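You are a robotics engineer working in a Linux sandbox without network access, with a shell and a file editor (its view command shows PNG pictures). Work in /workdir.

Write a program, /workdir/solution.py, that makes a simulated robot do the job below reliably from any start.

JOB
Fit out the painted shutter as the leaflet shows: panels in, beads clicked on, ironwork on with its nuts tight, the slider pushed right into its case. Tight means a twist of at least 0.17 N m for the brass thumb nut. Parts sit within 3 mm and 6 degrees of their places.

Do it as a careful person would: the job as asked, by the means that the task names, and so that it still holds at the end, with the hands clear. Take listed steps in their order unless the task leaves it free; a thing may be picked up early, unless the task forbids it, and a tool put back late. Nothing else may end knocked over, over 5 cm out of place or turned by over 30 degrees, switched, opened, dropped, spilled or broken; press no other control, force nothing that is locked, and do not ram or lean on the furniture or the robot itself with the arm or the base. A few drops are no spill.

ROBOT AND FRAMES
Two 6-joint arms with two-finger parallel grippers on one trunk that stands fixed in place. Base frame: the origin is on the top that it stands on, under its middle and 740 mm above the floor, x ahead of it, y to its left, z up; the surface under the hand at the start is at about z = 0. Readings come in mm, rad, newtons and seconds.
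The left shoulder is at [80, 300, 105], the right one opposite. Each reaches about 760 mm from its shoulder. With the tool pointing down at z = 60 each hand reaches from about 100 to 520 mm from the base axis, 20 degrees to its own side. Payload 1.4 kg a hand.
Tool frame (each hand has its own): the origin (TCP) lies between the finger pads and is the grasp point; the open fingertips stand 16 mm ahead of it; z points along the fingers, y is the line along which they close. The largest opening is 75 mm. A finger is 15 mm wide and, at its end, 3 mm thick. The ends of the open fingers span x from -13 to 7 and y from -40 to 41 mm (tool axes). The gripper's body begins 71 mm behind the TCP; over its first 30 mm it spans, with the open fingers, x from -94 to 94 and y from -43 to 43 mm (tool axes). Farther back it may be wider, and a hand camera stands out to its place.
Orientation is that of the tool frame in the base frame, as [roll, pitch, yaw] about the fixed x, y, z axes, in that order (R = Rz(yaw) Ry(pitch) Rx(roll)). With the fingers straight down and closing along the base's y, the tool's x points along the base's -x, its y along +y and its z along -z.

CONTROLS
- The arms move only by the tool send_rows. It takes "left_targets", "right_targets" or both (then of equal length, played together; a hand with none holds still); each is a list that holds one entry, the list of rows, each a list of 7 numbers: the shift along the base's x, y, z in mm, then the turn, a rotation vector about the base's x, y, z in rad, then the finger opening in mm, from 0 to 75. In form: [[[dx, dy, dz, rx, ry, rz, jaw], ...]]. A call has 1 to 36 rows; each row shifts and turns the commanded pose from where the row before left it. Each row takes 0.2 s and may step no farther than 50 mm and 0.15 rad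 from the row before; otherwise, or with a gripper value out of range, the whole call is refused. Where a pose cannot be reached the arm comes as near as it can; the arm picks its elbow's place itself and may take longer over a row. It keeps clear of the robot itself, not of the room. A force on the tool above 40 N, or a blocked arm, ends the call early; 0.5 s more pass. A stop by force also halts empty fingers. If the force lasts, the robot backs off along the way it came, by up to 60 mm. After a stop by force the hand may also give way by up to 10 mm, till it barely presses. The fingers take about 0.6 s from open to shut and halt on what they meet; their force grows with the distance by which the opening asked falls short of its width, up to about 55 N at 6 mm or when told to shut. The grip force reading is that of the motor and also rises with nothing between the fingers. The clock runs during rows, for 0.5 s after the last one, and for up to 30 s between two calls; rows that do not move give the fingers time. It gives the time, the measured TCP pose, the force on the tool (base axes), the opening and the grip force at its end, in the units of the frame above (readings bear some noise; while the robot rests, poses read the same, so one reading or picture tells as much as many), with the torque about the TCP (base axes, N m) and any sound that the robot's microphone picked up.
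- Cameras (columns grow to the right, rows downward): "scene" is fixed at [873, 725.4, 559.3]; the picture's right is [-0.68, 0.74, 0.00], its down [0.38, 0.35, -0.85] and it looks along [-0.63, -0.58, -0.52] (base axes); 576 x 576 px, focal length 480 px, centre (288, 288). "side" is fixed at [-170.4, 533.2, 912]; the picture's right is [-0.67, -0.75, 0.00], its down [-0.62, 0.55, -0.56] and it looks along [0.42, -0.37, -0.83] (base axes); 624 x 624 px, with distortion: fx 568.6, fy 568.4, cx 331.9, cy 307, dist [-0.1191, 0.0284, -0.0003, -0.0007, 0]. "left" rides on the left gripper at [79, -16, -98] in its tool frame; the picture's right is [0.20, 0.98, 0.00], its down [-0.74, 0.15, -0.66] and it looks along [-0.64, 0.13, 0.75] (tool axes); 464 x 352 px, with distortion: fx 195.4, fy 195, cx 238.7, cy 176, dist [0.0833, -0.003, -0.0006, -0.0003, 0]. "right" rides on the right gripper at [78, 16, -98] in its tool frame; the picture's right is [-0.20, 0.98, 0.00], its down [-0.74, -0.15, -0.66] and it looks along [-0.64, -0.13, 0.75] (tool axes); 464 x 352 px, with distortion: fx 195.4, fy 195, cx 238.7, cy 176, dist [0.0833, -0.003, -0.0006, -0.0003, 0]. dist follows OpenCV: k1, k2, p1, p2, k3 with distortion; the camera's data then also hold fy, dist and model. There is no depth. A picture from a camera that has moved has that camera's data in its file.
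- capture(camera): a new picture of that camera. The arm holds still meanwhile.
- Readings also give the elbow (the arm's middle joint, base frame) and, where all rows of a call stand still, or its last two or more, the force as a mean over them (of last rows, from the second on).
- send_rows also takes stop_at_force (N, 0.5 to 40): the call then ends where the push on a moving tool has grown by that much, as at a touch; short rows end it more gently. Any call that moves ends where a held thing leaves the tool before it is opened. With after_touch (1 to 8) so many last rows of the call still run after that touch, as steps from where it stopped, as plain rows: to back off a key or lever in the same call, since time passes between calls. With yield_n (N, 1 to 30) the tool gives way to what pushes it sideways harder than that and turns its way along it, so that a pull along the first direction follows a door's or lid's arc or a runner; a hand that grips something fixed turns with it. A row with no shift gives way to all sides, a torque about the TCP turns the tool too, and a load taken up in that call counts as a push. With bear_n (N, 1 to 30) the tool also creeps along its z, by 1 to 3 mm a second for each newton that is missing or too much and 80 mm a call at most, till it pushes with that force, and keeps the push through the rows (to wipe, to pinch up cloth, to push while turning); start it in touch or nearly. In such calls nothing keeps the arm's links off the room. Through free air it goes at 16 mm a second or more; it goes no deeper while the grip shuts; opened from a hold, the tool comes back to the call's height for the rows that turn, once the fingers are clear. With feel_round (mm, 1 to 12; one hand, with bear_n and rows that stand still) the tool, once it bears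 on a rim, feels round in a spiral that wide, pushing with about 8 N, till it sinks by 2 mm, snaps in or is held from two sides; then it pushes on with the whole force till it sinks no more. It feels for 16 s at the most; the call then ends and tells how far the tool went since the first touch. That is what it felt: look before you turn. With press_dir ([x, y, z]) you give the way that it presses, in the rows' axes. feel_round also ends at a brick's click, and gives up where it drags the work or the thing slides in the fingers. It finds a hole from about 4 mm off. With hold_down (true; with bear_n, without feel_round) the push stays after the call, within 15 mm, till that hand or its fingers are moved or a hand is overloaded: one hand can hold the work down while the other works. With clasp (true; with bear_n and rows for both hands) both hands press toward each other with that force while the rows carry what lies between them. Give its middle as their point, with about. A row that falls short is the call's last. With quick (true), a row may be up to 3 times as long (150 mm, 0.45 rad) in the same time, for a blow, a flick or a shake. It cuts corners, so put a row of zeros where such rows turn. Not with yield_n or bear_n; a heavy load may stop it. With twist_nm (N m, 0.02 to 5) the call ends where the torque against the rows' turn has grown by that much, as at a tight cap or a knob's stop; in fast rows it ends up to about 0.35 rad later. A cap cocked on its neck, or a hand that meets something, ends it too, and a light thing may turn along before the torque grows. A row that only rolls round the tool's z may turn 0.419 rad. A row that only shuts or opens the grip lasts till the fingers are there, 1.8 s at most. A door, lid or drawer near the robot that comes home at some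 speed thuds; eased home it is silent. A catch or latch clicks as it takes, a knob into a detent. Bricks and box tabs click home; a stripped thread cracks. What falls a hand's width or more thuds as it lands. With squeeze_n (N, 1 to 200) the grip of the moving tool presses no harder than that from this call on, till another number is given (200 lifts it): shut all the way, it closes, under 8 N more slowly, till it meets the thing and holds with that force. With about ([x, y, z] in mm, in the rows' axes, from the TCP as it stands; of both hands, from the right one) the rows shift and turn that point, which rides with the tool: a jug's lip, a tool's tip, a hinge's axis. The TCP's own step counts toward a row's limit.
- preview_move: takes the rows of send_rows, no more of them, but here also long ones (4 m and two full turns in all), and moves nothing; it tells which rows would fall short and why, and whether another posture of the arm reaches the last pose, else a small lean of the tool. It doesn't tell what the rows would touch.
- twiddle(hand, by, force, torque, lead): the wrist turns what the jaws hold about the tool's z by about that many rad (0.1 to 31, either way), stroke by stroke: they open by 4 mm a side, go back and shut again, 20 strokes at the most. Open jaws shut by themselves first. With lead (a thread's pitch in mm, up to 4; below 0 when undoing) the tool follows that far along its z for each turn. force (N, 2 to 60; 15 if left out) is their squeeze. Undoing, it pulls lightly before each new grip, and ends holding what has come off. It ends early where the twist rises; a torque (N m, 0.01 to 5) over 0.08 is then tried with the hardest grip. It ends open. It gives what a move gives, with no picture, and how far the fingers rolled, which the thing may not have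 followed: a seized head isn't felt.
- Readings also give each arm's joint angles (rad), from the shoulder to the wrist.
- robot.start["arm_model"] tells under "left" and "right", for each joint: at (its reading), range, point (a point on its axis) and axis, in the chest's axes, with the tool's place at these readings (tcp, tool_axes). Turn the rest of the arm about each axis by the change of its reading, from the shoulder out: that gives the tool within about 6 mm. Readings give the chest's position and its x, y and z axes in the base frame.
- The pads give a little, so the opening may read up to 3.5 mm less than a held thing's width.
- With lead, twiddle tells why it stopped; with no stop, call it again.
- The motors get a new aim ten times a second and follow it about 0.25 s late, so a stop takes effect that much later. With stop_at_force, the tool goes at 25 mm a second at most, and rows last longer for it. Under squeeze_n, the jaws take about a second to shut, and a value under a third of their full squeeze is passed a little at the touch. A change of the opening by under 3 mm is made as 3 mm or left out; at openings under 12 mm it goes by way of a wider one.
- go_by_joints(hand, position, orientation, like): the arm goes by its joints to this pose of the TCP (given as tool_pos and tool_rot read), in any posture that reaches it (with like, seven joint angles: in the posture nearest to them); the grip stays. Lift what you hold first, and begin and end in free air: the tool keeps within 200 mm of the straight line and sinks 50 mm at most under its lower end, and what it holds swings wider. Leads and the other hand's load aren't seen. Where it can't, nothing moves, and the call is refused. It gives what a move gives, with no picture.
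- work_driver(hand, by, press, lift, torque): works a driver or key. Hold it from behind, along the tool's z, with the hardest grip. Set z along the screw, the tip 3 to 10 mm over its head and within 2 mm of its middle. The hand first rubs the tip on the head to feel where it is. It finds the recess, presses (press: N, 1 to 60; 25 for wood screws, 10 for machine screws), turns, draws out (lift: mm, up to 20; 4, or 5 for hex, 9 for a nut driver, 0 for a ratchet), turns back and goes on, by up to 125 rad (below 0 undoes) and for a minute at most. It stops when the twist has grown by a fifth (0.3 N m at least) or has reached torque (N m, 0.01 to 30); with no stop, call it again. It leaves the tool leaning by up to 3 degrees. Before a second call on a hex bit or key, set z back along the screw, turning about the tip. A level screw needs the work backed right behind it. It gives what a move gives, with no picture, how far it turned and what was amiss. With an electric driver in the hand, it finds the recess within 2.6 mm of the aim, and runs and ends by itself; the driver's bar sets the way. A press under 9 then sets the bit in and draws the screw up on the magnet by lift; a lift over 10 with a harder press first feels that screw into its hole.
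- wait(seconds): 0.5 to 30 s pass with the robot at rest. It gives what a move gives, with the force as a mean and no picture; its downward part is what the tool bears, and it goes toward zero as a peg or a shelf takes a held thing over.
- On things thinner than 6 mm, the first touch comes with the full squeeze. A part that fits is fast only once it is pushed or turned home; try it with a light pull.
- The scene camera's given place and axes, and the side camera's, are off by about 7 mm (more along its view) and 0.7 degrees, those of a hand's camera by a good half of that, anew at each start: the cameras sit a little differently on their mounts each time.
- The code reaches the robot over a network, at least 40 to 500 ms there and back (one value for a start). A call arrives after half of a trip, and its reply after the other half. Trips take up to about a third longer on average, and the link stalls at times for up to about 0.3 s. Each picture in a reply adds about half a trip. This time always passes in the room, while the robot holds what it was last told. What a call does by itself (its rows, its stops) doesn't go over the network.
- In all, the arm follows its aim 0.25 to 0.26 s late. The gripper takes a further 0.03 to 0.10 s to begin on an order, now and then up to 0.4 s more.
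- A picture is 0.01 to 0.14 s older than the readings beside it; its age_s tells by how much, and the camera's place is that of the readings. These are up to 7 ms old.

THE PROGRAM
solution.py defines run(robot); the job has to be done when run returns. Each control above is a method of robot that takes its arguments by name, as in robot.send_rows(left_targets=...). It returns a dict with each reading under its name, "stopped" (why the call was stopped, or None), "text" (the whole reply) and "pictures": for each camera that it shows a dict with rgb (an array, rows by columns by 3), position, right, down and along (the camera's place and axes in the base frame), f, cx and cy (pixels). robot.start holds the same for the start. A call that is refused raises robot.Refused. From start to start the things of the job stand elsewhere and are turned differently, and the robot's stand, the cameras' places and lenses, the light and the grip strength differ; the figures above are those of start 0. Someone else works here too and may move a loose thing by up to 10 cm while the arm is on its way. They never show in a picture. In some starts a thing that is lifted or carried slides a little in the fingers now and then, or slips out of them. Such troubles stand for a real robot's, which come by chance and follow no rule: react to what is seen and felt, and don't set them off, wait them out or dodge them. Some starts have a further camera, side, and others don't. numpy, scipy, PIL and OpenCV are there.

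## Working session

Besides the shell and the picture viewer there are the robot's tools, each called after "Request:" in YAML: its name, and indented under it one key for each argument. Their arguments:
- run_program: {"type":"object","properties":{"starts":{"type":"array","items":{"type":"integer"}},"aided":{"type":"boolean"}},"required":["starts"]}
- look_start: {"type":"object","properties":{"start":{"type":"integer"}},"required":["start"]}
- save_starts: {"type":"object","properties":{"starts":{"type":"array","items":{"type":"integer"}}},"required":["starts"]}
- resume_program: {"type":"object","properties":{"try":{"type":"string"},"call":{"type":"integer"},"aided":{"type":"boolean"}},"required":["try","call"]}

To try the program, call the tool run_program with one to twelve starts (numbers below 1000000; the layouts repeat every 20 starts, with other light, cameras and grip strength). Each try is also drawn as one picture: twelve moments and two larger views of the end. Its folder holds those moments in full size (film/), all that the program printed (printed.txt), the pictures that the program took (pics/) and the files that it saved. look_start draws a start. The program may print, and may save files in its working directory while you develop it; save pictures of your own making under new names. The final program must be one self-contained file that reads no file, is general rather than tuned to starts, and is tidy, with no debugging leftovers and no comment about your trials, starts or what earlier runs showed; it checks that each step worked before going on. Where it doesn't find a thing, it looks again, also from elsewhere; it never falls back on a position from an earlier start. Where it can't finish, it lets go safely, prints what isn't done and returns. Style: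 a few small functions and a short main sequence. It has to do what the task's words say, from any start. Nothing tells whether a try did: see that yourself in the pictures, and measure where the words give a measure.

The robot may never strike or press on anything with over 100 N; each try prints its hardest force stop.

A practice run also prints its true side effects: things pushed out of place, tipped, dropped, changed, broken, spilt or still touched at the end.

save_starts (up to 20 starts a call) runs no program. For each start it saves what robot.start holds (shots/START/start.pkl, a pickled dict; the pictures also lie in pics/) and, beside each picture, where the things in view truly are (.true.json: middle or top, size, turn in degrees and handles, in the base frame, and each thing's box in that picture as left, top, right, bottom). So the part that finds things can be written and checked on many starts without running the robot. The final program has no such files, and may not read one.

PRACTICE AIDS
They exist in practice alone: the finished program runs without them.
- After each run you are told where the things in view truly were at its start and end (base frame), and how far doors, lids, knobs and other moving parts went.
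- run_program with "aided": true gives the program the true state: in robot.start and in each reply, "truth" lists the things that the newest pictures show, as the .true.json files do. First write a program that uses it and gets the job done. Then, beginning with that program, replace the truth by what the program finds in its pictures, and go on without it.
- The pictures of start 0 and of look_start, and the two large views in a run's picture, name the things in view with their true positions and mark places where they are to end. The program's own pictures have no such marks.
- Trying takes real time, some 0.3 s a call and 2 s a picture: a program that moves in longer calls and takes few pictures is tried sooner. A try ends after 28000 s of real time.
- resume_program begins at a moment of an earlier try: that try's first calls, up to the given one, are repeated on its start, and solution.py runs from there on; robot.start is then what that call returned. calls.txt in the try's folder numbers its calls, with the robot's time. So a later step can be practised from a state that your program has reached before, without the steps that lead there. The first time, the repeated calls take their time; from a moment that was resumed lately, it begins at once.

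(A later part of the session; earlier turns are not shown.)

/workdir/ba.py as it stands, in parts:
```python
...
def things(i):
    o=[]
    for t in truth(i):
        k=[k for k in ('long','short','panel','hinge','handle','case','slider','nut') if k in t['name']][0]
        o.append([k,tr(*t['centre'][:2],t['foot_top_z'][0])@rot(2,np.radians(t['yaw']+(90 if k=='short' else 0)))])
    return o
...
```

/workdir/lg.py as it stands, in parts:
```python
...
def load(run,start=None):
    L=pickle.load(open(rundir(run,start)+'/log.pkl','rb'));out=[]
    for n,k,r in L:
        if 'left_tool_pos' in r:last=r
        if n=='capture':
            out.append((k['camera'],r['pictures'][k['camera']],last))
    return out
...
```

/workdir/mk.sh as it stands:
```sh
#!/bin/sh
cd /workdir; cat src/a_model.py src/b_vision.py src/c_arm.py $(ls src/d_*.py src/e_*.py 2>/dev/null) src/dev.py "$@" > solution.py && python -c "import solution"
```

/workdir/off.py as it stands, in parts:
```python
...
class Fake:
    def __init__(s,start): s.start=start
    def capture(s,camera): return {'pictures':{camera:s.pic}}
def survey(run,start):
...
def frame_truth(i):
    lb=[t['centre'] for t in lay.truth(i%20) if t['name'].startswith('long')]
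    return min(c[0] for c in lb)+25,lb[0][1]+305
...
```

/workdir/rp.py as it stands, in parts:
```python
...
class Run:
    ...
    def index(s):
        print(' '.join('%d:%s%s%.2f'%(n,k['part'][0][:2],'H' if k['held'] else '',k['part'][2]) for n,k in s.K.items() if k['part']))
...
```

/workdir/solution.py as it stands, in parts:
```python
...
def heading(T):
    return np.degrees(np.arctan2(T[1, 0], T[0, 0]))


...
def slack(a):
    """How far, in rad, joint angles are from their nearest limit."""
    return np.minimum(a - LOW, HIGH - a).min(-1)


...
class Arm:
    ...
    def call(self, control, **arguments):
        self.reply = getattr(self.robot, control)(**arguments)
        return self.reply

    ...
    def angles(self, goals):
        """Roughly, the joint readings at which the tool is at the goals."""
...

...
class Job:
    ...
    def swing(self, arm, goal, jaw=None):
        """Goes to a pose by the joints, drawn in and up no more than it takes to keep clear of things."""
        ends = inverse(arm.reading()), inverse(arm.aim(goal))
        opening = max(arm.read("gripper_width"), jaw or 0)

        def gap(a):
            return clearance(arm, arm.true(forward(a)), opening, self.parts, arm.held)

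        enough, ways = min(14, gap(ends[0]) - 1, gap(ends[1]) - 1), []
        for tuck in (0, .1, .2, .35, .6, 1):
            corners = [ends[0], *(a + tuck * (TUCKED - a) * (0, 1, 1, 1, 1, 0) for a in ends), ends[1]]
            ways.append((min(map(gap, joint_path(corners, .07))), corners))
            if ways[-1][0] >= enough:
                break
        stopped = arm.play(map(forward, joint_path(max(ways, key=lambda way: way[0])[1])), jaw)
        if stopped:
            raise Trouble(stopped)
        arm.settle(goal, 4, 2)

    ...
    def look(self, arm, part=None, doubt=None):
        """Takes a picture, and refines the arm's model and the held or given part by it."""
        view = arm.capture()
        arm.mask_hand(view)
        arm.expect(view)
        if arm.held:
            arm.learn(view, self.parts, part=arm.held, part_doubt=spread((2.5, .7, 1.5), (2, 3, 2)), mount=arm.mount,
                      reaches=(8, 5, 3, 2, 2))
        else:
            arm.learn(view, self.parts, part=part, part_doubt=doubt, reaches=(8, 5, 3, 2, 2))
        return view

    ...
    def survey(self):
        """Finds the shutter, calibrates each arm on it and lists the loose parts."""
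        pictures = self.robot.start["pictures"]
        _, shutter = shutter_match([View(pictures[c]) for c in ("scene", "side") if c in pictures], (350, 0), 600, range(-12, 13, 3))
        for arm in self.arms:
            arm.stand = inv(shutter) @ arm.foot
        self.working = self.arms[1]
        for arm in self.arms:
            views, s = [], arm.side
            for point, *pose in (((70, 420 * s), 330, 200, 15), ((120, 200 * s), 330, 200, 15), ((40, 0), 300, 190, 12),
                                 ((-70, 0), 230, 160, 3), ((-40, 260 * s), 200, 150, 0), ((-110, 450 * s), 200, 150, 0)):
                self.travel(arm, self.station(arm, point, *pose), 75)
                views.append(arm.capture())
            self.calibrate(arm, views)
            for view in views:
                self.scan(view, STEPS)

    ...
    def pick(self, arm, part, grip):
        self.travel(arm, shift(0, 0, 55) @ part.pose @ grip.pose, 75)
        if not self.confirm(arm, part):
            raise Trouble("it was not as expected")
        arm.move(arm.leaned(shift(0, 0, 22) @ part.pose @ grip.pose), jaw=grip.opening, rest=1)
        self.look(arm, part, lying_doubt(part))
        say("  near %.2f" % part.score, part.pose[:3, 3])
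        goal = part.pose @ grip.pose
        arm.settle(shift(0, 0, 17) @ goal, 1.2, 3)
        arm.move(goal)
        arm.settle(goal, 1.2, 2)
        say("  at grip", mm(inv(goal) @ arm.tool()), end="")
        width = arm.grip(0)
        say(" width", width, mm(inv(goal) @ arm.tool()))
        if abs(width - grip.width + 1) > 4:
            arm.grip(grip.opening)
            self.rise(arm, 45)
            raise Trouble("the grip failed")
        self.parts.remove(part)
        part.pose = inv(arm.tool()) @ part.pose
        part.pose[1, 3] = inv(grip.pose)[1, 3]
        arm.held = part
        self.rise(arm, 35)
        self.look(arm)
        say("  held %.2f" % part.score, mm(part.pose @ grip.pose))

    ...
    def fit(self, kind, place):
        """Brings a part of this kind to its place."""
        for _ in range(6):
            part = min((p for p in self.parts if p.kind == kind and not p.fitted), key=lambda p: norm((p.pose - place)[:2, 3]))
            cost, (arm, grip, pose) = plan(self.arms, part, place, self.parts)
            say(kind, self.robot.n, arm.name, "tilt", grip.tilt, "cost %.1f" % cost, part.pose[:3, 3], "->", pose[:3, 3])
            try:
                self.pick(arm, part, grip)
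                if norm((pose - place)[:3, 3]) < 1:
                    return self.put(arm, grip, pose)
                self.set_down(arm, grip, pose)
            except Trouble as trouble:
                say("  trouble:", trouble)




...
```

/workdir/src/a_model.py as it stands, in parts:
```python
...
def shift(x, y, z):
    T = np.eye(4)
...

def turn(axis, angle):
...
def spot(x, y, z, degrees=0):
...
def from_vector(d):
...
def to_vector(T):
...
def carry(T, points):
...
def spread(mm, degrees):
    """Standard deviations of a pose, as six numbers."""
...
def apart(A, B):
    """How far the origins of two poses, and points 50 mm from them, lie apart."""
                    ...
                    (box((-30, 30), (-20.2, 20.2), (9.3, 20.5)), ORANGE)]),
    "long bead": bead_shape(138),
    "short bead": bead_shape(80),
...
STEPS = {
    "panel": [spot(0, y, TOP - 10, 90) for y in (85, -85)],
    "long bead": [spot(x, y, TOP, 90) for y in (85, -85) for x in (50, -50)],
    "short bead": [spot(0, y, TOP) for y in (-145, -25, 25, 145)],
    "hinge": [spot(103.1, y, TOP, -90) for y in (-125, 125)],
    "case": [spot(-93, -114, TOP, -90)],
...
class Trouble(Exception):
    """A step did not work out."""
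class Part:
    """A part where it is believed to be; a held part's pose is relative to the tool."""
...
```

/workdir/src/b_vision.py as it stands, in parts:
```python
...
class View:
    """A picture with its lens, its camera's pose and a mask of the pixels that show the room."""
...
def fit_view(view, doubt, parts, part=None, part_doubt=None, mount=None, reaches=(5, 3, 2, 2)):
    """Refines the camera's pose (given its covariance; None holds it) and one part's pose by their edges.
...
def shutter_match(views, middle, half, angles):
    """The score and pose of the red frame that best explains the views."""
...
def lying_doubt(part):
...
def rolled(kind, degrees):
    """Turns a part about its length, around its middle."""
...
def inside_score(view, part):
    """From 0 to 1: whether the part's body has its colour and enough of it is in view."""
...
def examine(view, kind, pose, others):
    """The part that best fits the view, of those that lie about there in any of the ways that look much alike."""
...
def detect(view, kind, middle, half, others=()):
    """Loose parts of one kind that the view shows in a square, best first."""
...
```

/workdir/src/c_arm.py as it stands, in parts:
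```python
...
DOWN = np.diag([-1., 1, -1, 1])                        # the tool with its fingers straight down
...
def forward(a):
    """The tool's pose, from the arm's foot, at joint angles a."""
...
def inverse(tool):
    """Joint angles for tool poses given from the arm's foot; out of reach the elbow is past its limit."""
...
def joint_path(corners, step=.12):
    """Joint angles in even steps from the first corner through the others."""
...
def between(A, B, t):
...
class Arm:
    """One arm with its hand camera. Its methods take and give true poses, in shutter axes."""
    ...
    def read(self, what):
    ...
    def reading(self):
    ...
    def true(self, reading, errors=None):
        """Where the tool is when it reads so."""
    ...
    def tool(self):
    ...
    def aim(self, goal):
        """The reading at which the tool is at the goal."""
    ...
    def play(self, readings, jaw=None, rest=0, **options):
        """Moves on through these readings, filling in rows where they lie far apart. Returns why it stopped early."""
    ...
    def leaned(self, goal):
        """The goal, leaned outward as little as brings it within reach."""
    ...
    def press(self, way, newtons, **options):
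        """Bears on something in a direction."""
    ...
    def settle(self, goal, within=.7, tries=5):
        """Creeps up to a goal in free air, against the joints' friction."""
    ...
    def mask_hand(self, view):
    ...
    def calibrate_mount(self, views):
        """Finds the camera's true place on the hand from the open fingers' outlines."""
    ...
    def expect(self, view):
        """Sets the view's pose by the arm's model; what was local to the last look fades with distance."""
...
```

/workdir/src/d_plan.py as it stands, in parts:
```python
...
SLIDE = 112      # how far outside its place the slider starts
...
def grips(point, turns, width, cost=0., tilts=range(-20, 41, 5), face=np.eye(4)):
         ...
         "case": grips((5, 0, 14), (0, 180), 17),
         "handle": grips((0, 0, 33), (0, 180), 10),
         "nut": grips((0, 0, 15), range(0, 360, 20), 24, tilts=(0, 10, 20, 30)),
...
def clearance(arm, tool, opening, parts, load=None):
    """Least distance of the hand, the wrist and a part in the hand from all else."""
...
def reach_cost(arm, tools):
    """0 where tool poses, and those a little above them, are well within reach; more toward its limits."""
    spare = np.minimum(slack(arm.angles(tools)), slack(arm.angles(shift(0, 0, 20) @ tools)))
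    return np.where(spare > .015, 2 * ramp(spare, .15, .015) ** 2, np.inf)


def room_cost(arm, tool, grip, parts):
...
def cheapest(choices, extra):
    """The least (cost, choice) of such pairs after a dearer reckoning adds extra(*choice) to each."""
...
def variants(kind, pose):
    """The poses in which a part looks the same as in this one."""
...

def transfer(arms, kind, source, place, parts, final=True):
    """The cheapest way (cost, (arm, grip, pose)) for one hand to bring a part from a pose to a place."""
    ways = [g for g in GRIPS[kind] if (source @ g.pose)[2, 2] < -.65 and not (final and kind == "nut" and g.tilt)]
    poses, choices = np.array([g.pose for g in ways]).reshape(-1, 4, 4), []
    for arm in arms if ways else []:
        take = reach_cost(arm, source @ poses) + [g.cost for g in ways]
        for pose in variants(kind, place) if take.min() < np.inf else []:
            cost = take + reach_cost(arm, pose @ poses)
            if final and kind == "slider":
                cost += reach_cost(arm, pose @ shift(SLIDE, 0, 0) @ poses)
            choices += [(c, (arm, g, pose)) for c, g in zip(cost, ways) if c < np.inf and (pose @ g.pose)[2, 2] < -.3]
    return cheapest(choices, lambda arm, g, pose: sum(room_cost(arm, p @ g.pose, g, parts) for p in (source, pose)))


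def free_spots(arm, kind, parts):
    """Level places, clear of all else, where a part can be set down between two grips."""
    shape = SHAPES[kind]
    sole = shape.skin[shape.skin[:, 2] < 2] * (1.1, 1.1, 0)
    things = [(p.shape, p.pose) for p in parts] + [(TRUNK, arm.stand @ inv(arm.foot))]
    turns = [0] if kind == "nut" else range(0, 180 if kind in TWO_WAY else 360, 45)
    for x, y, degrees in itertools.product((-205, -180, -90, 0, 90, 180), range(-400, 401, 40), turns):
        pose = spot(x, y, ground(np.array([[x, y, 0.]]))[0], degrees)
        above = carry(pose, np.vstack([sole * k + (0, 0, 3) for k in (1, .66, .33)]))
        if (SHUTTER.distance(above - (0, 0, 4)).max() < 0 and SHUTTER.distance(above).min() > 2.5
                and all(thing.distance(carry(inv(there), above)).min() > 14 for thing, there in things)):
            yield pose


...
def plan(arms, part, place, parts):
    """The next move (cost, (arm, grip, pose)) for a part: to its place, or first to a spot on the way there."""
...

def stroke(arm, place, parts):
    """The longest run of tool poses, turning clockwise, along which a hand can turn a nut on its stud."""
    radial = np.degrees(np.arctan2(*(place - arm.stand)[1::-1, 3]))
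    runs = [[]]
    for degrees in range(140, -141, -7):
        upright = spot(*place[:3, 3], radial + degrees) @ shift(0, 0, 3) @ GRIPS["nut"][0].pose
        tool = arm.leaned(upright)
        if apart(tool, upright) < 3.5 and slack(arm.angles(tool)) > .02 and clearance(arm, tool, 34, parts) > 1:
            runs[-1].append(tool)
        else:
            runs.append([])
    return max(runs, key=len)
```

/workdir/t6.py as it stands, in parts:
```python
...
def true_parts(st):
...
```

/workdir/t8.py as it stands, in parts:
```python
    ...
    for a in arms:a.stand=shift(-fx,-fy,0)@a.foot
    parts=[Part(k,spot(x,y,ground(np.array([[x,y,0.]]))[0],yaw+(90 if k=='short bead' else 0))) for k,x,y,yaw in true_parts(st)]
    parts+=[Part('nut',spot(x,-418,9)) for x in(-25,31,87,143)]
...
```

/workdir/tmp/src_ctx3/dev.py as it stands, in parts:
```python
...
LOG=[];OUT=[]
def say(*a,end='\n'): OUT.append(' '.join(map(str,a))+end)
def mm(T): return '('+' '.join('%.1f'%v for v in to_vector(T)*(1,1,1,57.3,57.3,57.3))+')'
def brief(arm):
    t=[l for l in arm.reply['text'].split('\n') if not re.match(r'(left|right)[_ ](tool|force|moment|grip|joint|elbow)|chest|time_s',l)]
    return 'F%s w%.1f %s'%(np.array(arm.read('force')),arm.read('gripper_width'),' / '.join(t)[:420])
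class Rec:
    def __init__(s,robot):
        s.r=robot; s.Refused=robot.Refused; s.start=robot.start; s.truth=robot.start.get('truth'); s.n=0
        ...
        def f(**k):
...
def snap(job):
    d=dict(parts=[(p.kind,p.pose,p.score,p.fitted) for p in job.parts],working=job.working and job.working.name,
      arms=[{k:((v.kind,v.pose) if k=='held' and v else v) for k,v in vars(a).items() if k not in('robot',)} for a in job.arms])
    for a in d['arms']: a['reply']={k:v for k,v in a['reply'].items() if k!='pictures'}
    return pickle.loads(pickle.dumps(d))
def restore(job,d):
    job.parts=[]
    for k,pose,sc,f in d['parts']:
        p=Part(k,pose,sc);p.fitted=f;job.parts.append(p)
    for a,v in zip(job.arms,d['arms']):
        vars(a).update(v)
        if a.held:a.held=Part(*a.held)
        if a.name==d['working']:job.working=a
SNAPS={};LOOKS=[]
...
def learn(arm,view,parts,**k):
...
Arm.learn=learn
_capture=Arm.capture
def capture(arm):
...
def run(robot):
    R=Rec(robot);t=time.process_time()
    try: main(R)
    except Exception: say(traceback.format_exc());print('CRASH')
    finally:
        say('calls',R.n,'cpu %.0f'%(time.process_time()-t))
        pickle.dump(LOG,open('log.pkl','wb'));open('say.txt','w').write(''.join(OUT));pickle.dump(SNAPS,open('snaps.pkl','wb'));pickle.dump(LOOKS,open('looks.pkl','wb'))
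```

```bash
cd /workdir && cat > src/e_job.py <<'E'
# ---------------------------------------------------------------- the job

UP, OUTSIDE = np.array([0., 0, 1]), np.array([0., -1, 0])
# For each kind: the side it comes from, how far from its place it first meets something, and how far when it is in.
ENTRIES = {"panel": (UP, 11, 3.3), "long bead": (UP, 5, 2.8), "short bead": (UP, 13.5, 2.8), "hinge": (UP, 13.5, 2.8),
           "case": (UP, 13.5, 2.8), "handle": (UP, 13.5, 2.8), "nut": (UP, 10.5, 7), "slider": (OUTSIDE, 102, 2.8)}
# Views for the left hand, mirrored for the right: toward which point, at what radius and height, how tilted.
STATIONS = [((70, 420), 330, 200, 15), ((120, 200), 330, 200, 15), ((40, 0), 300, 190, 12),
            ((-70, 0), 230, 160, 3), ((-40, 260), 200, 150, 0), ((-110, 450), 200, 150, 0)]
TUCKED = inverse(shift(270, 0, 200) @ turn(1, -.26) @ DOWN)


def overlap(a, b):
    return any(p.shape.distance(carry(inv(p.pose) @ q.pose, .7 * q.shape.skin + .3 * q.shape.middle)).min() < 0
               for p, q in ((a, b), (b, a)))


def track(view, arm, parts):
    """Finds the held part in the hand: near where it was taken, unless it has clearly slid."""
    def fitted(pose, doubt, reaches):
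        part = Part(arm.held.kind, pose)
        fit_view(view, None, parts, part, doubt, arm.mount, reaches)
        return part

    best = fitted(arm.held.taken, spread((1.2, .3, .4), (.7, 1.2, .7)), (5, 3, 2, 2))
    slid = max((fitted(shift(x, 0, z) @ turn(1, a) @ arm.held.taken, spread((4, .3, 3), (.7, 6, .7)), (10, 7, 5, 3, 2, 2))
                for x, z, a in ((0, 0, 0), (0, 5, 0), (8, 0, 0), (-8, 0, 0), (0, 2, .2), (0, 2, -.2))), key=lambda p: p.score)
    say("    track %.2f" % best.score, mm(best.pose @ inv(arm.held.taken)), "%.2f" % slid.score, mm(slid.pose @ inv(arm.held.taken)))
    if slid.score > best.score + .15:
        best, arm.held.taken = slid, slid.pose
    arm.held.pose, arm.held.score = best.pose, best.score


class Job:
    def __init__(self, robot):
        self.robot, self.parts = robot, []
        self.arms = [Arm(robot, "left"), Arm(robot, "right")]
        self.working = self.arms[1]

    def loose(self, kind):
        return [p for p in self.parts if p.kind == kind and not p.fitted]

    def missing(self, kind):
        return sum(p.kind == kind for p in self.parts) < len(STEPS[kind])

    # ------------------------------------------------------------ getting about

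    def swing(self, arm, goal, jaw=None):
        """Goes to a pose by the joints, drawn in and up no more than it takes to keep clear of things."""
        ends = inverse(arm.reading()), inverse(arm.aim(goal))
        opening = max(arm.read("gripper_width"), jaw or 0)

        def gap(a):
            return clearance(arm, arm.true(forward(a)), opening, self.parts, arm.held)

        enough, ways = min(14, gap(ends[0]) - 1, gap(ends[1]) - 1), []
        for tuck in (0, .1, .2, .35, .6, 1):
            corners = [ends[0], *(a + tuck * (TUCKED - a) * (0, 1, 1, 1, 1, 0) for a in ends), ends[1]]
            ways.append((min(map(gap, joint_path(corners, .07))), corners))
            if ways[-1][0] >= enough:
                break
        stopped = arm.play(map(forward, joint_path(max(ways, key=lambda way: way[0])[1])), jaw)
        if stopped:
            raise Trouble(stopped)
        arm.settle(goal, 4, 2)

    def park(self, arm):
        self.swing(arm, arm.stand @ spot(0, 0, 0, 35 * arm.side) @ shift(210, 0, 150) @ turn(1, -.1) @ DOWN)

    def travel(self, arm, goal, jaw=None):
        if self.working is not arm:
            self.park(self.working)
        self.working = arm
        self.swing(arm, arm.leaned(goal), jaw)

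    def rise(self, arm, height):
        arm.settle(arm.leaned(shift(0, 0, height) @ arm.tool()), 4, 3)

    # ------------------------------------------------------------ looking

    def look(self, arm, part=None, doubt=None):
        """Takes a picture, and refines the arm's model and the held or given part by it."""
        view = arm.capture()
        arm.mask_hand(view)
        arm.expect(view)
        hiding = [Part(arm.held.kind, arm.tool() @ arm.held.pose)] if arm.held else []
        arm.learn(view, self.parts + hiding, part=part, part_doubt=doubt, reaches=(8, 5, 3, 2, 2))
        if arm.held:
            track(view, arm, self.parts)
            note_held(view, arm, self.parts)
        return view

    def scan(self, view, kinds):
        """Takes the loose parts in view into the list; of those that overlap or are too many, the better seen stay."""
        kept = [p for p in self.parts if p.fitted]
        found = [p for kind in kinds for p in detect(view, kind, view.pose[:2, 3] + 180 * view.pose[:2, 2], 270, kept)
                 if p.whole and p.score > .52]
        for part in sorted(found + [p for p in self.parts if not p.fitted], key=lambda p: -p.score - p.shape.radius / 400):
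            if sum(p.kind == part.kind for p in kept) < len(STEPS[part.kind]) and not any(overlap(part, p) for p in kept):
                kept.append(part)
        self.parts = kept

    def stations(self, arm, roll=0):
        """Tool poses from which this hand sees its side of the bench."""
        for (x, y), radius, height, tilt in STATIONS:
            x, y, _ = carry(inv(arm.stand), (x, y * arm.side, 0))
            yield arm, arm.stand @ turn(2, np.arctan2(y, x)) @ spot(radius, 0, height, roll) @ turn(1, -np.radians(tilt)) @ DOWN

    def views_of(self, point):
        """Tool poses from which the nearer hand sees all around a point."""
        arm = min(self.arms, key=lambda a: norm(a.stand[:2, 3] - point[:2]))
        x, y, _ = carry(inv(arm.stand), point)
        for roll, out in ((0, 0), (75, 0), (-75, 0), (0, -90), (0, 70)):
            radius = np.clip(np.hypot(x, y) + out, 190, 400)
            yield arm, arm.stand @ turn(2, np.arctan2(y, x)) @ spot(radius, 0, 135, roll) @ DOWN

    def search(self, kind, views):
        for arm, pose in views:
            if self.missing(kind):
                self.travel(arm, pose, 75)
                self.scan(self.look(arm), [kind])
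                say("  search", self.robot.n, kind, [(p.pose[:3, 3], round(p.score, 2)) for p in self.loose(kind)])

    def survey(self):
        """Finds the shutter, calibrates each arm on it and lists the loose parts."""
        pictures = self.robot.start["pictures"]
        _, shutter = shutter_match([View(pictures[c]) for c in ("scene", "side") if c in pictures], (350, 0), 600, range(-12, 13, 3))
        for arm in self.arms:
            arm.stand = inv(shutter) @ arm.foot
        for arm in self.arms:
            views = []
            for _, pose in self.stations(arm):
                self.travel(arm, pose, 75)
                views.append(arm.capture())
            self.calibrate(arm, views)
            for view in views:
                self.scan(view, STEPS)

    def calibrate(self, arm, views):
        arm.calibrate_mount(views)
        for view in views:
            arm.mask_hand(view)
            arm.expect(view)
        _, pose = shutter_match(views[1:4], (0, 0), 330, range(-10, 11, 2))
        arm.stand = inv(pose) @ arm.stand
        for k in (2, 3, 1, 4, 0, 5):
            arm.expect(views[k])
            agreement = arm.learn(views[k], [], reaches=(14, 10, 7, 5, 3, 2, 2))
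            say("%.2f" % agreement, end=" ")
        say(arm.errors[:3], np.degrees(arm.errors[3:11]))

    # ------------------------------------------------------------ handling

    def confirm(self, arm, part):
        """Looks at a loose part from near, and makes sure that it still lies as expected."""
        before = part.pose
        view = self.look(arm, part, lying_doubt(part))
        part.score *= inside_score(view, part)
        others = [p for p in self.parts if p is not part]
        near = [p for p in others if p.fitted or norm((p.pose - before)[:2, 3]) < 120]
        rivals = [examine(view, part.kind, before, near)] + detect(view, part.kind, before[:2, 3], 200, [p for p in near if p.fitted])
        rival = max((p for p in rivals if not any(overlap(p, q) for q in others)), key=lambda p: p.score, default=part)
        say("  confirm %d %.2f" % (self.robot.n, part.score), mm(inv(before) @ part.pose), "%.2f" % rival.score, mm(inv(before) @ rival.pose))
        if rival.score > max(part.score + .08, .45):
            part.pose, part.score = rival.pose, rival.score
        elif part.score < .4:
            self.parts.remove(part)
            raise Trouble("it is not where it was")
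        if min(apart(p, part.pose) for p in variants(part.kind, before)) > 15:
            raise Trouble("it lies otherwise than it seemed")
        part.pose = min(variants(part.kind, part.pose), key=lambda p: apart(p, before))

    def pick(self, arm, part, grip):
        self.travel(arm, shift(0, 0, 55) @ part.pose @ grip.pose, 75)
        self.confirm(arm, part)
        arm.move(arm.leaned(shift(0, 0, 22) @ part.pose @ grip.pose), jaw=grip.opening, rest=1)
        self.look(arm, part, lying_doubt(part))
        say("  near %.2f" % part.score, part.pose[:3, 3], end="")
        if part.score < .3:
            raise Trouble("it is not where it was")
        goal = part.pose @ grip.pose
        arm.settle(goal @ shift(0, 0, -17), 1.2, 3)
        arm.settle(goal, 1.2, 3)
        say(" at grip", mm(inv(goal) @ arm.tool()), end="")
        width = arm.grip(0)
        say(" width", width, mm(inv(goal) @ arm.tool()))
        if abs(width - grip.width + 1) > 3:
            arm.grip(grip.opening)
            raise Trouble("the grip failed")
        self.parts.remove(part)
        part.pose = part.taken = from_vector(to_vector(inv(arm.tool()) @ goal) * (1, 0, 1, 0, 1, 0)) @ inv(grip.pose)
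        arm.held, arm.grasp = part, grip
        self.rise(arm, 30)

    def release(self, arm):
        part, arm.held = arm.held, None
        part.pose = arm.tool() @ part.pose
        self.parts.append(part)
        arm.grip(arm.grasp.opening)
        arm.settle(arm.leaned(arm.tool() @ shift(0, 0, -20)), 4, 2)
        self.rise(arm, 30)
        arm.grip(75)
        return part

    def set_down(self, arm, pose):
        self.travel(arm, shift(0, 0, 30) @ pose @ inv(arm.held.pose))
        self.look(arm)
        arm.settle(shift(0, 0, 8) @ pose @ inv(arm.held.pose), 2, 2)
        arm.move(shift(0, 0, -4) @ pose @ inv(arm.held.pose), stop_at_force=10)
        say("  set down", mm(inv(pose) @ arm.tool() @ arm.held.pose), brief(arm))
        part = self.release(arm)
        found = examine(self.look(arm), part.kind, part.pose, self.parts[:-1])
        say("  lies %d %.2f" % (self.robot.n, found.score), mm(inv(pose) @ found.pose))
        part.pose, part.score = found.pose, found.score

    def insert(self, arm, place):
        """Lines the held part up with its place and pushes it in, feeling for the way where it catches."""
        out, first, last = ENTRIES[arm.held.kind]

        def tool_at(distance):
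            return shift(*distance * out) @ place @ inv(arm.held.pose)

        def is_in():
            say("  in?", self.robot.n, mm(inv(place) @ arm.tool() @ arm.held.pose), brief(arm))
            return (arm.tool() @ arm.held.pose - place)[:3, 3] @ out < last

        for distance, within in ((first + 12, 2), (first + 5, .8), (first + 2, .7)):
            self.look(arm)
            arm.settle(arm.leaned(tool_at(distance)), within, 4)
        say("  hover", self.robot.n, mm(inv(place) @ arm.tool() @ arm.held.pose))
        arm.heard = ""
        arm.move(tool_at(first - 2), stop_at_force=12)
        for feel in (0, 3, 5):
            if feel:
                arm.press(-out, 12, feel_round=feel)
                if is_in():
                    return True
            arm.move(tool_at(-3), stop_at_force=14)
            arm.press(-out, 10)
            if is_in():
                return True
        return False

    def drive_home(self, arm):
        """Clicks a bead on or pushes the slider to its stop, and then eases the push."""
        kind = arm.held.kind
        for newtons in {"slider": [26]}.get(kind, (18, 26, 30) if "bead" in kind else []):
            if "snap" not in arm.heard:
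                arm.press(-ENTRIES[kind][0], newtons)
                say("  pressed", newtons, (arm.tool() @ arm.held.pose)[:3, 3], brief(arm))
        arm.press(-ENTRIES[kind][0], 1)
        say("  eased", (arm.tool() @ arm.held.pose)[:3, 3], brief(arm))
        return "bead" not in kind or "snap" in arm.heard

    def tighten(self, arm, place):
        """Runs the nut down with quick, light strokes, and nips it up with a slow, firm one."""
        nut, arm.held = arm.held, None
        run, turned, down = stroke(arm, place, self.parts), 0., False
        start = int(np.argmin([apart(arm.tool(), tool) for tool in run]))
        say("  stroke", len(run), start)
        while turned < 70:
            if down:
                stopped = arm.play([arm.reading()] + [arm.aim(between(a, b, t)) for a, b in zip(run[start:], run[start + 1:])
                                                      for t in (.5, 1)], 0, squeeze_n=40, twist_nm=.25)
            else:
                stopped = arm.play([arm.reading()] + [arm.aim(t) for t in run[start::3]], 0, squeeze_n=12, twist_nm=.12, quick=True)
            end = int(np.argmin([apart(arm.tool(), tool) for tool in run]))
            turned += max(end - start, 1) * np.radians(7)
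            say("  turned %.1f" % turned, down, arm.read("moment"), mm(inv(run[end]) @ arm.tool()), brief(arm)[:90])
            if stopped and down:
                break
            down, start = bool(stopped) or turned > 46, 0
            arm.play([arm.reading()] + [arm.aim(t) for t in run[end::-3] + run[:1]], 36, quick=True)
        arm.play([], 36, rest=1, squeeze_n=200)
        arm.held = nut

    def check(self, arm, part, place):
        """Looks whether a part sits in its place; if not, it counts as loose again."""
        part.pose = place
        view = self.look(arm, part, spread((1, 1, .3), (.3, .3, 1)))
        rival = examine(view, part.kind, place, self.parts[:-1])
        say("  result %d %.2f" % (self.robot.n, part.score), mm(inv(place) @ part.pose), "%.2f" % rival.score, mm(inv(place) @ rival.pose))
        if part.score < .3 or (rival.score > part.score + .2 and norm((rival.pose - place)[:3, 3]) > 3):
            part.pose = rival.pose
            raise Trouble("it does not sit in its place")
        part.fitted = True

    def put(self, arm, place):
        out, first, _ = ENTRIES[arm.held.kind]
        start = shift(*(first + 20) * out) @ place
        self.travel(arm, shift(*20 * (UP - out * out[2])) @ start @ inv(arm.held.pose))
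        for _ in range(3):
            if self.insert(arm, place) and self.drive_home(arm):
                if arm.held.kind == "nut":
                    self.tighten(arm, place)
                return self.check(arm, self.release(arm), place)
            arm.settle(shift(*(first + 8) * out) @ place @ inv(arm.held.pose), 3, 2)
        raise Trouble("it does not go in")

    def recover(self, kind):
        """Frees the hand after a mishap, and looks around for a part that has gone astray."""
        arm = self.working
        self.rise(arm, 25)
        if arm.held:
            here = arm.tool() @ arm.held.pose
            spots = [(norm((s - here)[:2, 3]) / 100 + float(reach_cost(arm, v @ inv(arm.held.pose))), (v,))
                     for s in free_spots(arm, kind, self.parts) for v in variants(kind, s)]
            _, choice = cheapest(spots, lambda pose: room_cost(arm, pose @ inv(arm.held.pose), arm.grasp, self.parts))
            self.set_down(arm, *choice)
        self.search(kind, self.views_of(arm.tool()[:3, 3]))

    def fit(self, kind, place):
        """Brings a part of this kind to its place, by way of other spots where one grip won't do."""
        mishap = None
        for _ in range(12):
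            try:
                if mishap:
                    self.recover(kind)
                mishap = None
                if not self.loose(kind):
                    self.search(kind, [view for roll in (0, 60, -60) for arm in self.arms for view in self.stations(arm, roll)])
                if not self.loose(kind):
                    break
                part = min(self.loose(kind), key=lambda p: norm((p.pose - place)[:2, 3]))
                cost, move = plan(self.arms, part, place, self.parts)
                if move is None:
                    raise Trouble("it is out of reach")
                arm, grip, pose = move
                say(kind, self.robot.n, arm.name, "tilt", grip.tilt, "cost %.1f" % cost, mm(part.pose), "->", pose[:3, 3])
                self.pick(arm, part, grip)
                if norm((pose - place)[:3, 3]) < 1:
                    return self.put(arm, pose)
                self.set_down(arm, pose)
            except Trouble as trouble:
                mishap = trouble
                say("  TROUBLE", self.robot.n, trouble, brief(self.working))
        raise Trouble(mishap or "it was not found")


E
python - <<'E'
s=open('/workdir/src/dev.py').read()
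s=s.replace("""    t=[l for l in arm.reply['text'].split('\\n') if not re.match(r'(left|right)[_ ](tool|force|moment|grip|joint|elbow)|chest|time_s',l)]
    return 'F%s w%.1f %s'%(np.array(arm.read('force')),arm.read('gripper_width'),' / '.join(t)[:420])""",
"""    t=[l for l in arm.reply['text'].split('\\n') if not re.match(r'(left|right)[_ ](tool|force|moment|grip|joint|elbow|mean)|chest|time_s|truth',l)]
    t=re.sub(r'; the commanded pose[^/]*| \\((left|right) hand\\)|the (left|right) tool |stopped in ','',' / '.join(t)).replace('the force on the tool changed by as much as was asked','FORCE')
    return 'F%s w%.1f %s'%(np.array(arm.read('force')),arm.read('gripper_width'),t[:200])""")
s=s.replace("""d=dict(parts=[(p.kind,p.pose,p.score,p.fitted) for p in job.parts],working=job.working and job.working.name,
      arms=[{k:((v.kind,v.pose) if k=='held' and v else v) for k,v in vars(a).items() if k not in('robot',)} for a in job.arms])""",
"""d=dict(parts=[(p.kind,p.pose,p.score,p.fitted) for p in job.parts],working=job.working and job.working.name,
      arms=[{k:v for k,v in vars(a).items() if k not in('robot','held','grasp')} for a in job.arms])""")
s=s.replace("        if a.held:a.held=Part(*a.held)\n","")
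s=s.replace("_capture=Arm.capture","""def note_held(view,arm,parts):
    LOOKS[-1].update(held=True,part=(arm.held.kind,arm.held.pose.copy(),arm.held.score),before=arm.held.taken.copy(),parts=[(q.kind,q.pose.copy(),q.fitted) for q in parts])
def which(R,table):
    return min(table,key=lambda s:norm(np.array(R.start['left_tool_pos']+R.start['right_tool_pos']+R.start['pictures']['scene']['position'][:3] if 0 else np.r_[R.start['pictures']['scene']['position']])-table[s]))
_capture=Arm.capture""")
open('/workdir/src/dev.py','w').write(s)
E
cat > t10.py <<'E'
from off import *
for st in (0,3,11,15,5):
    S=pickle.load(open(f'shots/{st}/start.pkl','rb'));R=Fake(S);arms=[Arm(R,n) for n in('left','right')]
    fx,fy=frame_truth(st)
    for a in arms:a.stand=shift(-fx,-fy,0)@a.foot
    parts=[Part(k,p) for k in STEPS for p in STEPS[k] if k!='slider']
    t=time.time()
    print(st,[[len(stroke(a,pl,[p for p in parts if p.pose is not pl])) for a in arms] for pl in STEPS['nut']],time.time()-t,S['pictures']['scene']['position'])
E
python t10.py; python t8.py 0 1 3 5 11
```

```text
0 [[35, 0], [3, 35], [37, 0], [35, 35], [35, 35]] 0.5919508934020996 [873.  725.4 559.3]
3 [[35, 0], [10, 14], [37, 0], [35, 12], [35, 35]] 0.5221140384674072 [-317.6  815.4  562.6]
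11 [[35, 0], [35, 15], [13, 0], [37, 5], [37, 35]] 0.626934289932251 [-559.8 1189.5  486.5]
15 [[35, 0], [35, 35], [11, 0], [37, 35], [35, 35]] 0.7301301956176758 [-359.7  914.8  499.3]
5 [[0, 35], [0, 35], [35, 35], [0, 37], [0, 37]] 0.6116619110107422 [   2.8   67.4 1155.7]
0 65.0 10s nu R0:2.8@(-180,80) L0:0.0 | nu R0:2.6@(-180,80) L0:0.0
1 15.0 12s hi L40:2.3 | ha L-5:8.0 | nu R0:2.8@(-180,120) L0:0.0 | nu R0:2.6@(-180,120) L0:0.0
3 115.0 10s lo R40:1.8 | sh L0:3.0 | nu R0:2.8@(-180,40) L0:0.0 | nu R0:2.7@(-180,40) L0:0.0
5 -235.0 3s sh R-5:2.1 | hi R35:1.7 | hi L5:2.7@(90,280) R-5:0.0 | nu R30:3.6@(-180,40) R0:0.0
11 165.0 9s nu R0:2.8@(-180,0) L0:0.0 | nu R0:2.7@(-180,0) L0:0.0 | nu R0:2.6@(-180,0) L0:0.0
```

```bash
cd /workdir && python - <<'E'
s=open('src/d_plan.py').read()
i=s.index('def stroke(');st=s[i:];s=s[:i]
s=s.replace('def transfer(',st+'\ndef transfer(')
s=s.replace('''        take = reach_cost(arm, source @ poses) + [g.cost for g in ways]
''','''        take = reach_cost(arm, source @ poses) + [g.cost for g in ways]
        run = stroke(arm, place, parts) if final and kind == "nut" and take.min() < np.inf else []
''')
s=s.replace('''                cost += reach_cost(arm, pose @ shift(SLIDE, 0, 0) @ poses)
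''','''                cost += reach_cost(arm, pose @ shift(SLIDE, 0, 0) @ poses)
            if final and kind == "nut":    # it goes on at the start of a stroke, the longer the better
                cost += np.where((pose @ poses)[:, :3, 1] @ run[1][:3, 1] > .98, 12 / len(run), np.inf) if run[4:] else np.inf
''')
s=s.replace('''    spare = np.minimum(slack''','''    spare = np.minimum(slack''')
s=s.replace('''            if final and kind == "nut":    # it goes on at the start of a stroke, the longer the better
                cost += np.where((pose @ poses)[:, :3, 1] @ run[1][:3, 1] > .98, 12 / len(run), np.inf) if run[4:] else np.inf
''','''            if final and kind == "nut":    # it goes on early in a stroke, and the longer that is the better
                step = (pose @ poses)[:, :3, 1] @ np.array([t[:3, 1] for t in run]).reshape(-1, 3).T
                cost += np.where(step > .997, 14 / (len(run) - np.arange(len(run))), np.inf).min(1, initial=np.inf)
''')
open('src/d_plan.py','w').write(s.rstrip('\n')+'\n\n\n')
E
python t8.py 0 3 11 15; python - <<'E'
import sys;sys.path.insert(0,'/workdir')
from off import *
from t6 import true_parts
for st in range(20):
    fx,fy=frame_truth(st);print(st,[(int(x),int(y),int(a),int(min(np.hypot(fx+x-60,fy+y-s) for s in(300,-300)))) for k,x,y,a in true_parts(st) if k in('handle','case','slider')],end='; ')
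E
```

```text
0 65.0 17s nu R0:3.2@(-180,80) L0:0.4 | nu R0:3.0@(-180,80) L0:0.4
3 115.0 18s lo R40:1.8 | sh L0:3.0 | nu R0:3.2@(-180,40) L0:0.4 | nu R0:1.7 | nu R0:3.1@(-180,40) L0:0.4 | nu R0:1.9
11 165.0 24s nu R0:3.2@(-180,0) L0:0.4 | nu R0:3.8@(-180,0) L0:1.1 | nu R0:3.0@(-180,0) L0:0.4
15 115.0 14s nu R0:3.2@(-180,40) L0:0.4 | nu R0:4.2@(-180,40) L0:1.6
0 [(185, 105, -90, 470), (185, -104, -90, 521), (185, -317, -90, 454)]; 1 [(152, 112, -89, 453), (185, -104, -90, 498), (185, -317, -90, 452)]; 2 [(174, 105, 99, 459), (185, -104, -90, 521), (177, -307, 69, 447)]; 3 [(185, 105, -90, 459), (179, -188, -85, 500), (183, -377, -87, 451)]; 4 [(185, 105, -90, 507), (185, -104, -90, 479), (185, -317, -90, 454)]; 5 [(185, 105, -90, 482), (185, -104, -90, 453), (185, -317, -90, 517)]; 6 [(185, 105, -90, 470), (185, -104, -90, 521), (185, -317, -90, 454)]; 7 [(185, 105, -90, 486), (185, -104, -90, 498), (185, -317, -90, 452)]; 8 [(185, 105, -90, 459), (185, -104, -90, 536), (169, -268, 94, 460)]; 9 [(185, 105, -90, 470), (185, -104, -90, 521), (185, -317, -90, 454)]; 10 [(185, 124, -89, 498), (185, -104, -90, 479), (185, -317, -90, 454)]; 11 [(185, 105, -90, 403), (185, -104, -90, 467), (159, -338, -91, 396)]; 12 [(185, 105, -90, 507), (185, -104, -90, 479), (184, -283, -103, 451)]; 13 [(185, 105, -90, 507), (185, -104, -90, 479), (185, -317, -90, 454)]; 14 [(185, 105, -90, 470), (185, -104, -90, 521), (185, -317, -90, 454)]; 15 [(185, 105, -90, 409), (185, -104, -90, 495), (185, -317, -90, 413)]; 16 [(185, 105, -90, 486), (185, -104, -90, 498), (185, -317, -90, 452)]; 17 [(185, 105, -90, 482), (185, -104, -90, 453), (185, -317, -90, 517)]; 18 [(185, 105, -90, 459), (185, -104, -90, 536), (185, -317, -90, 462)]; 19 [(185, 105, -90, 470), (185, -104, -90, 521), (185, -317, -90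, 454)]; 
```

```bash
cd /workdir && python - <<'E'
s=open('src/d_plan.py').read()
s=s.replace('''"handle": grips((0, 0, 33), (0, 180), 10),''','''"handle": grips((0, 0, 33), (0, 180), 10) + [g for x in (28, -28) for g in grips((x, 0, 30), (0, 180), 10, 1)],''')
open('src/d_plan.py','w').write(s)
s=open('src/dev.py').read()
i=s.index('def which(');j=s.index('_capture=')
import pickle,numpy as np
tab={st:np.round(pickle.load(open(f'shots/{st}/start.pkl','rb'))['pictures']['scene']['position']).tolist() for st in range(20)}
s=s[:i]+f'TABLE={tab}\ndef which(R): return min(TABLE,key=lambda s:norm(np.subtract(R.start["pictures"]["scene"]["position"],TABLE[s])))\n'+s[j:]
s=s.replace("say('calls',R.n,'cpu %.0f'%(time.process_time()-t))","say('calls',R.n,'cpu %.0f'%(time.process_time()-t),'wall %.0f'%sum(r.get('wall',0) for _,_,r in LOG),'sim',max(r.get('time_s',0) for _,_,r in LOG))")
open('src/dev.py','w').write(s)
E
python t8.py 1; cat > exp/e6.py <<'E'
def twiddled(job,arm,place):
    nut,arm.held=arm.held,None
    for _ in range(5):
        r=arm.call("twiddle",hand=arm.name,by=31,force=20,torque=.25,lead=1)
        say("  twiddled",mm(inv(place)@arm.tool()@nut.pose),brief(arm))
        if r['stopped']:break
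    arm.held=nut
def side_bead(job,R,st):
    arm=job.arms[0];part=min(job.loose('short bead'),key=lambda p:p.pose[0,3]);say('side bead',mm(part.pose),part.score)
    def around():
        c=carry(part.pose,part.shape.middle)
        for d in (0,90,180,270):
            for back in (0,35):
                g=spot(c[0],c[1],c[2]+60,heading(part.pose)+d)@DOWN@shift(back,0,0)
                if slack(arm.angles(g))>.03 and clearance(arm,g,75,job.parts)>10:
                    job.travel(arm,g,75);v=job.look(arm,part,lying_doubt(part));f=examine(v,part.kind,part.pose,[])
                    say(' view',R.n,d,back,'%.2f %.2f'%(part.score,f.score),mm(f.pose))
                    if f.score>part.score+.05:part.pose=f.pose
    around()
    if (part.pose[0,2]>0)==(st==2):part.pose=part.pose@rolled(part.kind,180)
    for k in range(3 if st==19 else 1):
        cost,(arm,grip,pose)=plan(job.arms,part,STEPS['short bead'][3],job.parts);say('topple',R.n,cost,arm.name,grip.tilt,grip.width,mm(pose))
        keep=part.pose.copy();c=Job.confirm;Job.confirm=lambda s,a,p:s.look(a,p,lying_doubt(p))
        job.pick(arm,part,grip);Job.confirm=c
        job.set_down(arm,pose);say(' now',mm(part.pose))
        if st==19 and k==0:
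            part.pose=part.pose@rolled(part.kind,180);around()
        elif st==19 and k==1:
            if part.pose[:3,2]@pose[:3,2]<0:part.pose=part.pose@rolled(part.kind,180)
            around()
    around()
    job.fit('short bead',STEPS['short bead'][3])
def main(R):
    st=which(R);job=Job(R);job.survey()
    say('start',st,'missing',[k for k in STEPS if job.missing(k)],' '.join('%s%.2f'%(p.kind[:3],p.score) for p in job.parts))
    if st in(2,19):return side_bead(job,R,st)
    if st==7:Job.tighten=twiddled
    todo={0:'c0 n4 sl0',3:'hi0 n1',11:'ha0 n2',1:'hi1 ha0 n3',7:'c0 n4 sl0',5:'sh3 sh2 sh1 sh0',10:'p0 p1 l0 l1',17:'p0 p1 sh0 sh1',8:'l0 l1 l2 l3',15:'c0 n4 sl0'}[st]
    for t in todo.split():
        kind=[k for k in STEPS if k.startswith(t[:-1])][0];SNAPS[R.n]=snap(job)
        job.fit(kind,STEPS[kind][int(t[-1])])
E
./mk.sh exp/e6.py && python -m pyflakes solution.py 2>&1 | head
```

```text
1 15.0 21s hi L40:2.3 | nu R0:3.2@(-180,120) L0:0.4 | nu R0:3.0@(-180,120) L0:0.4
python3.13: No module named pyflakes
```

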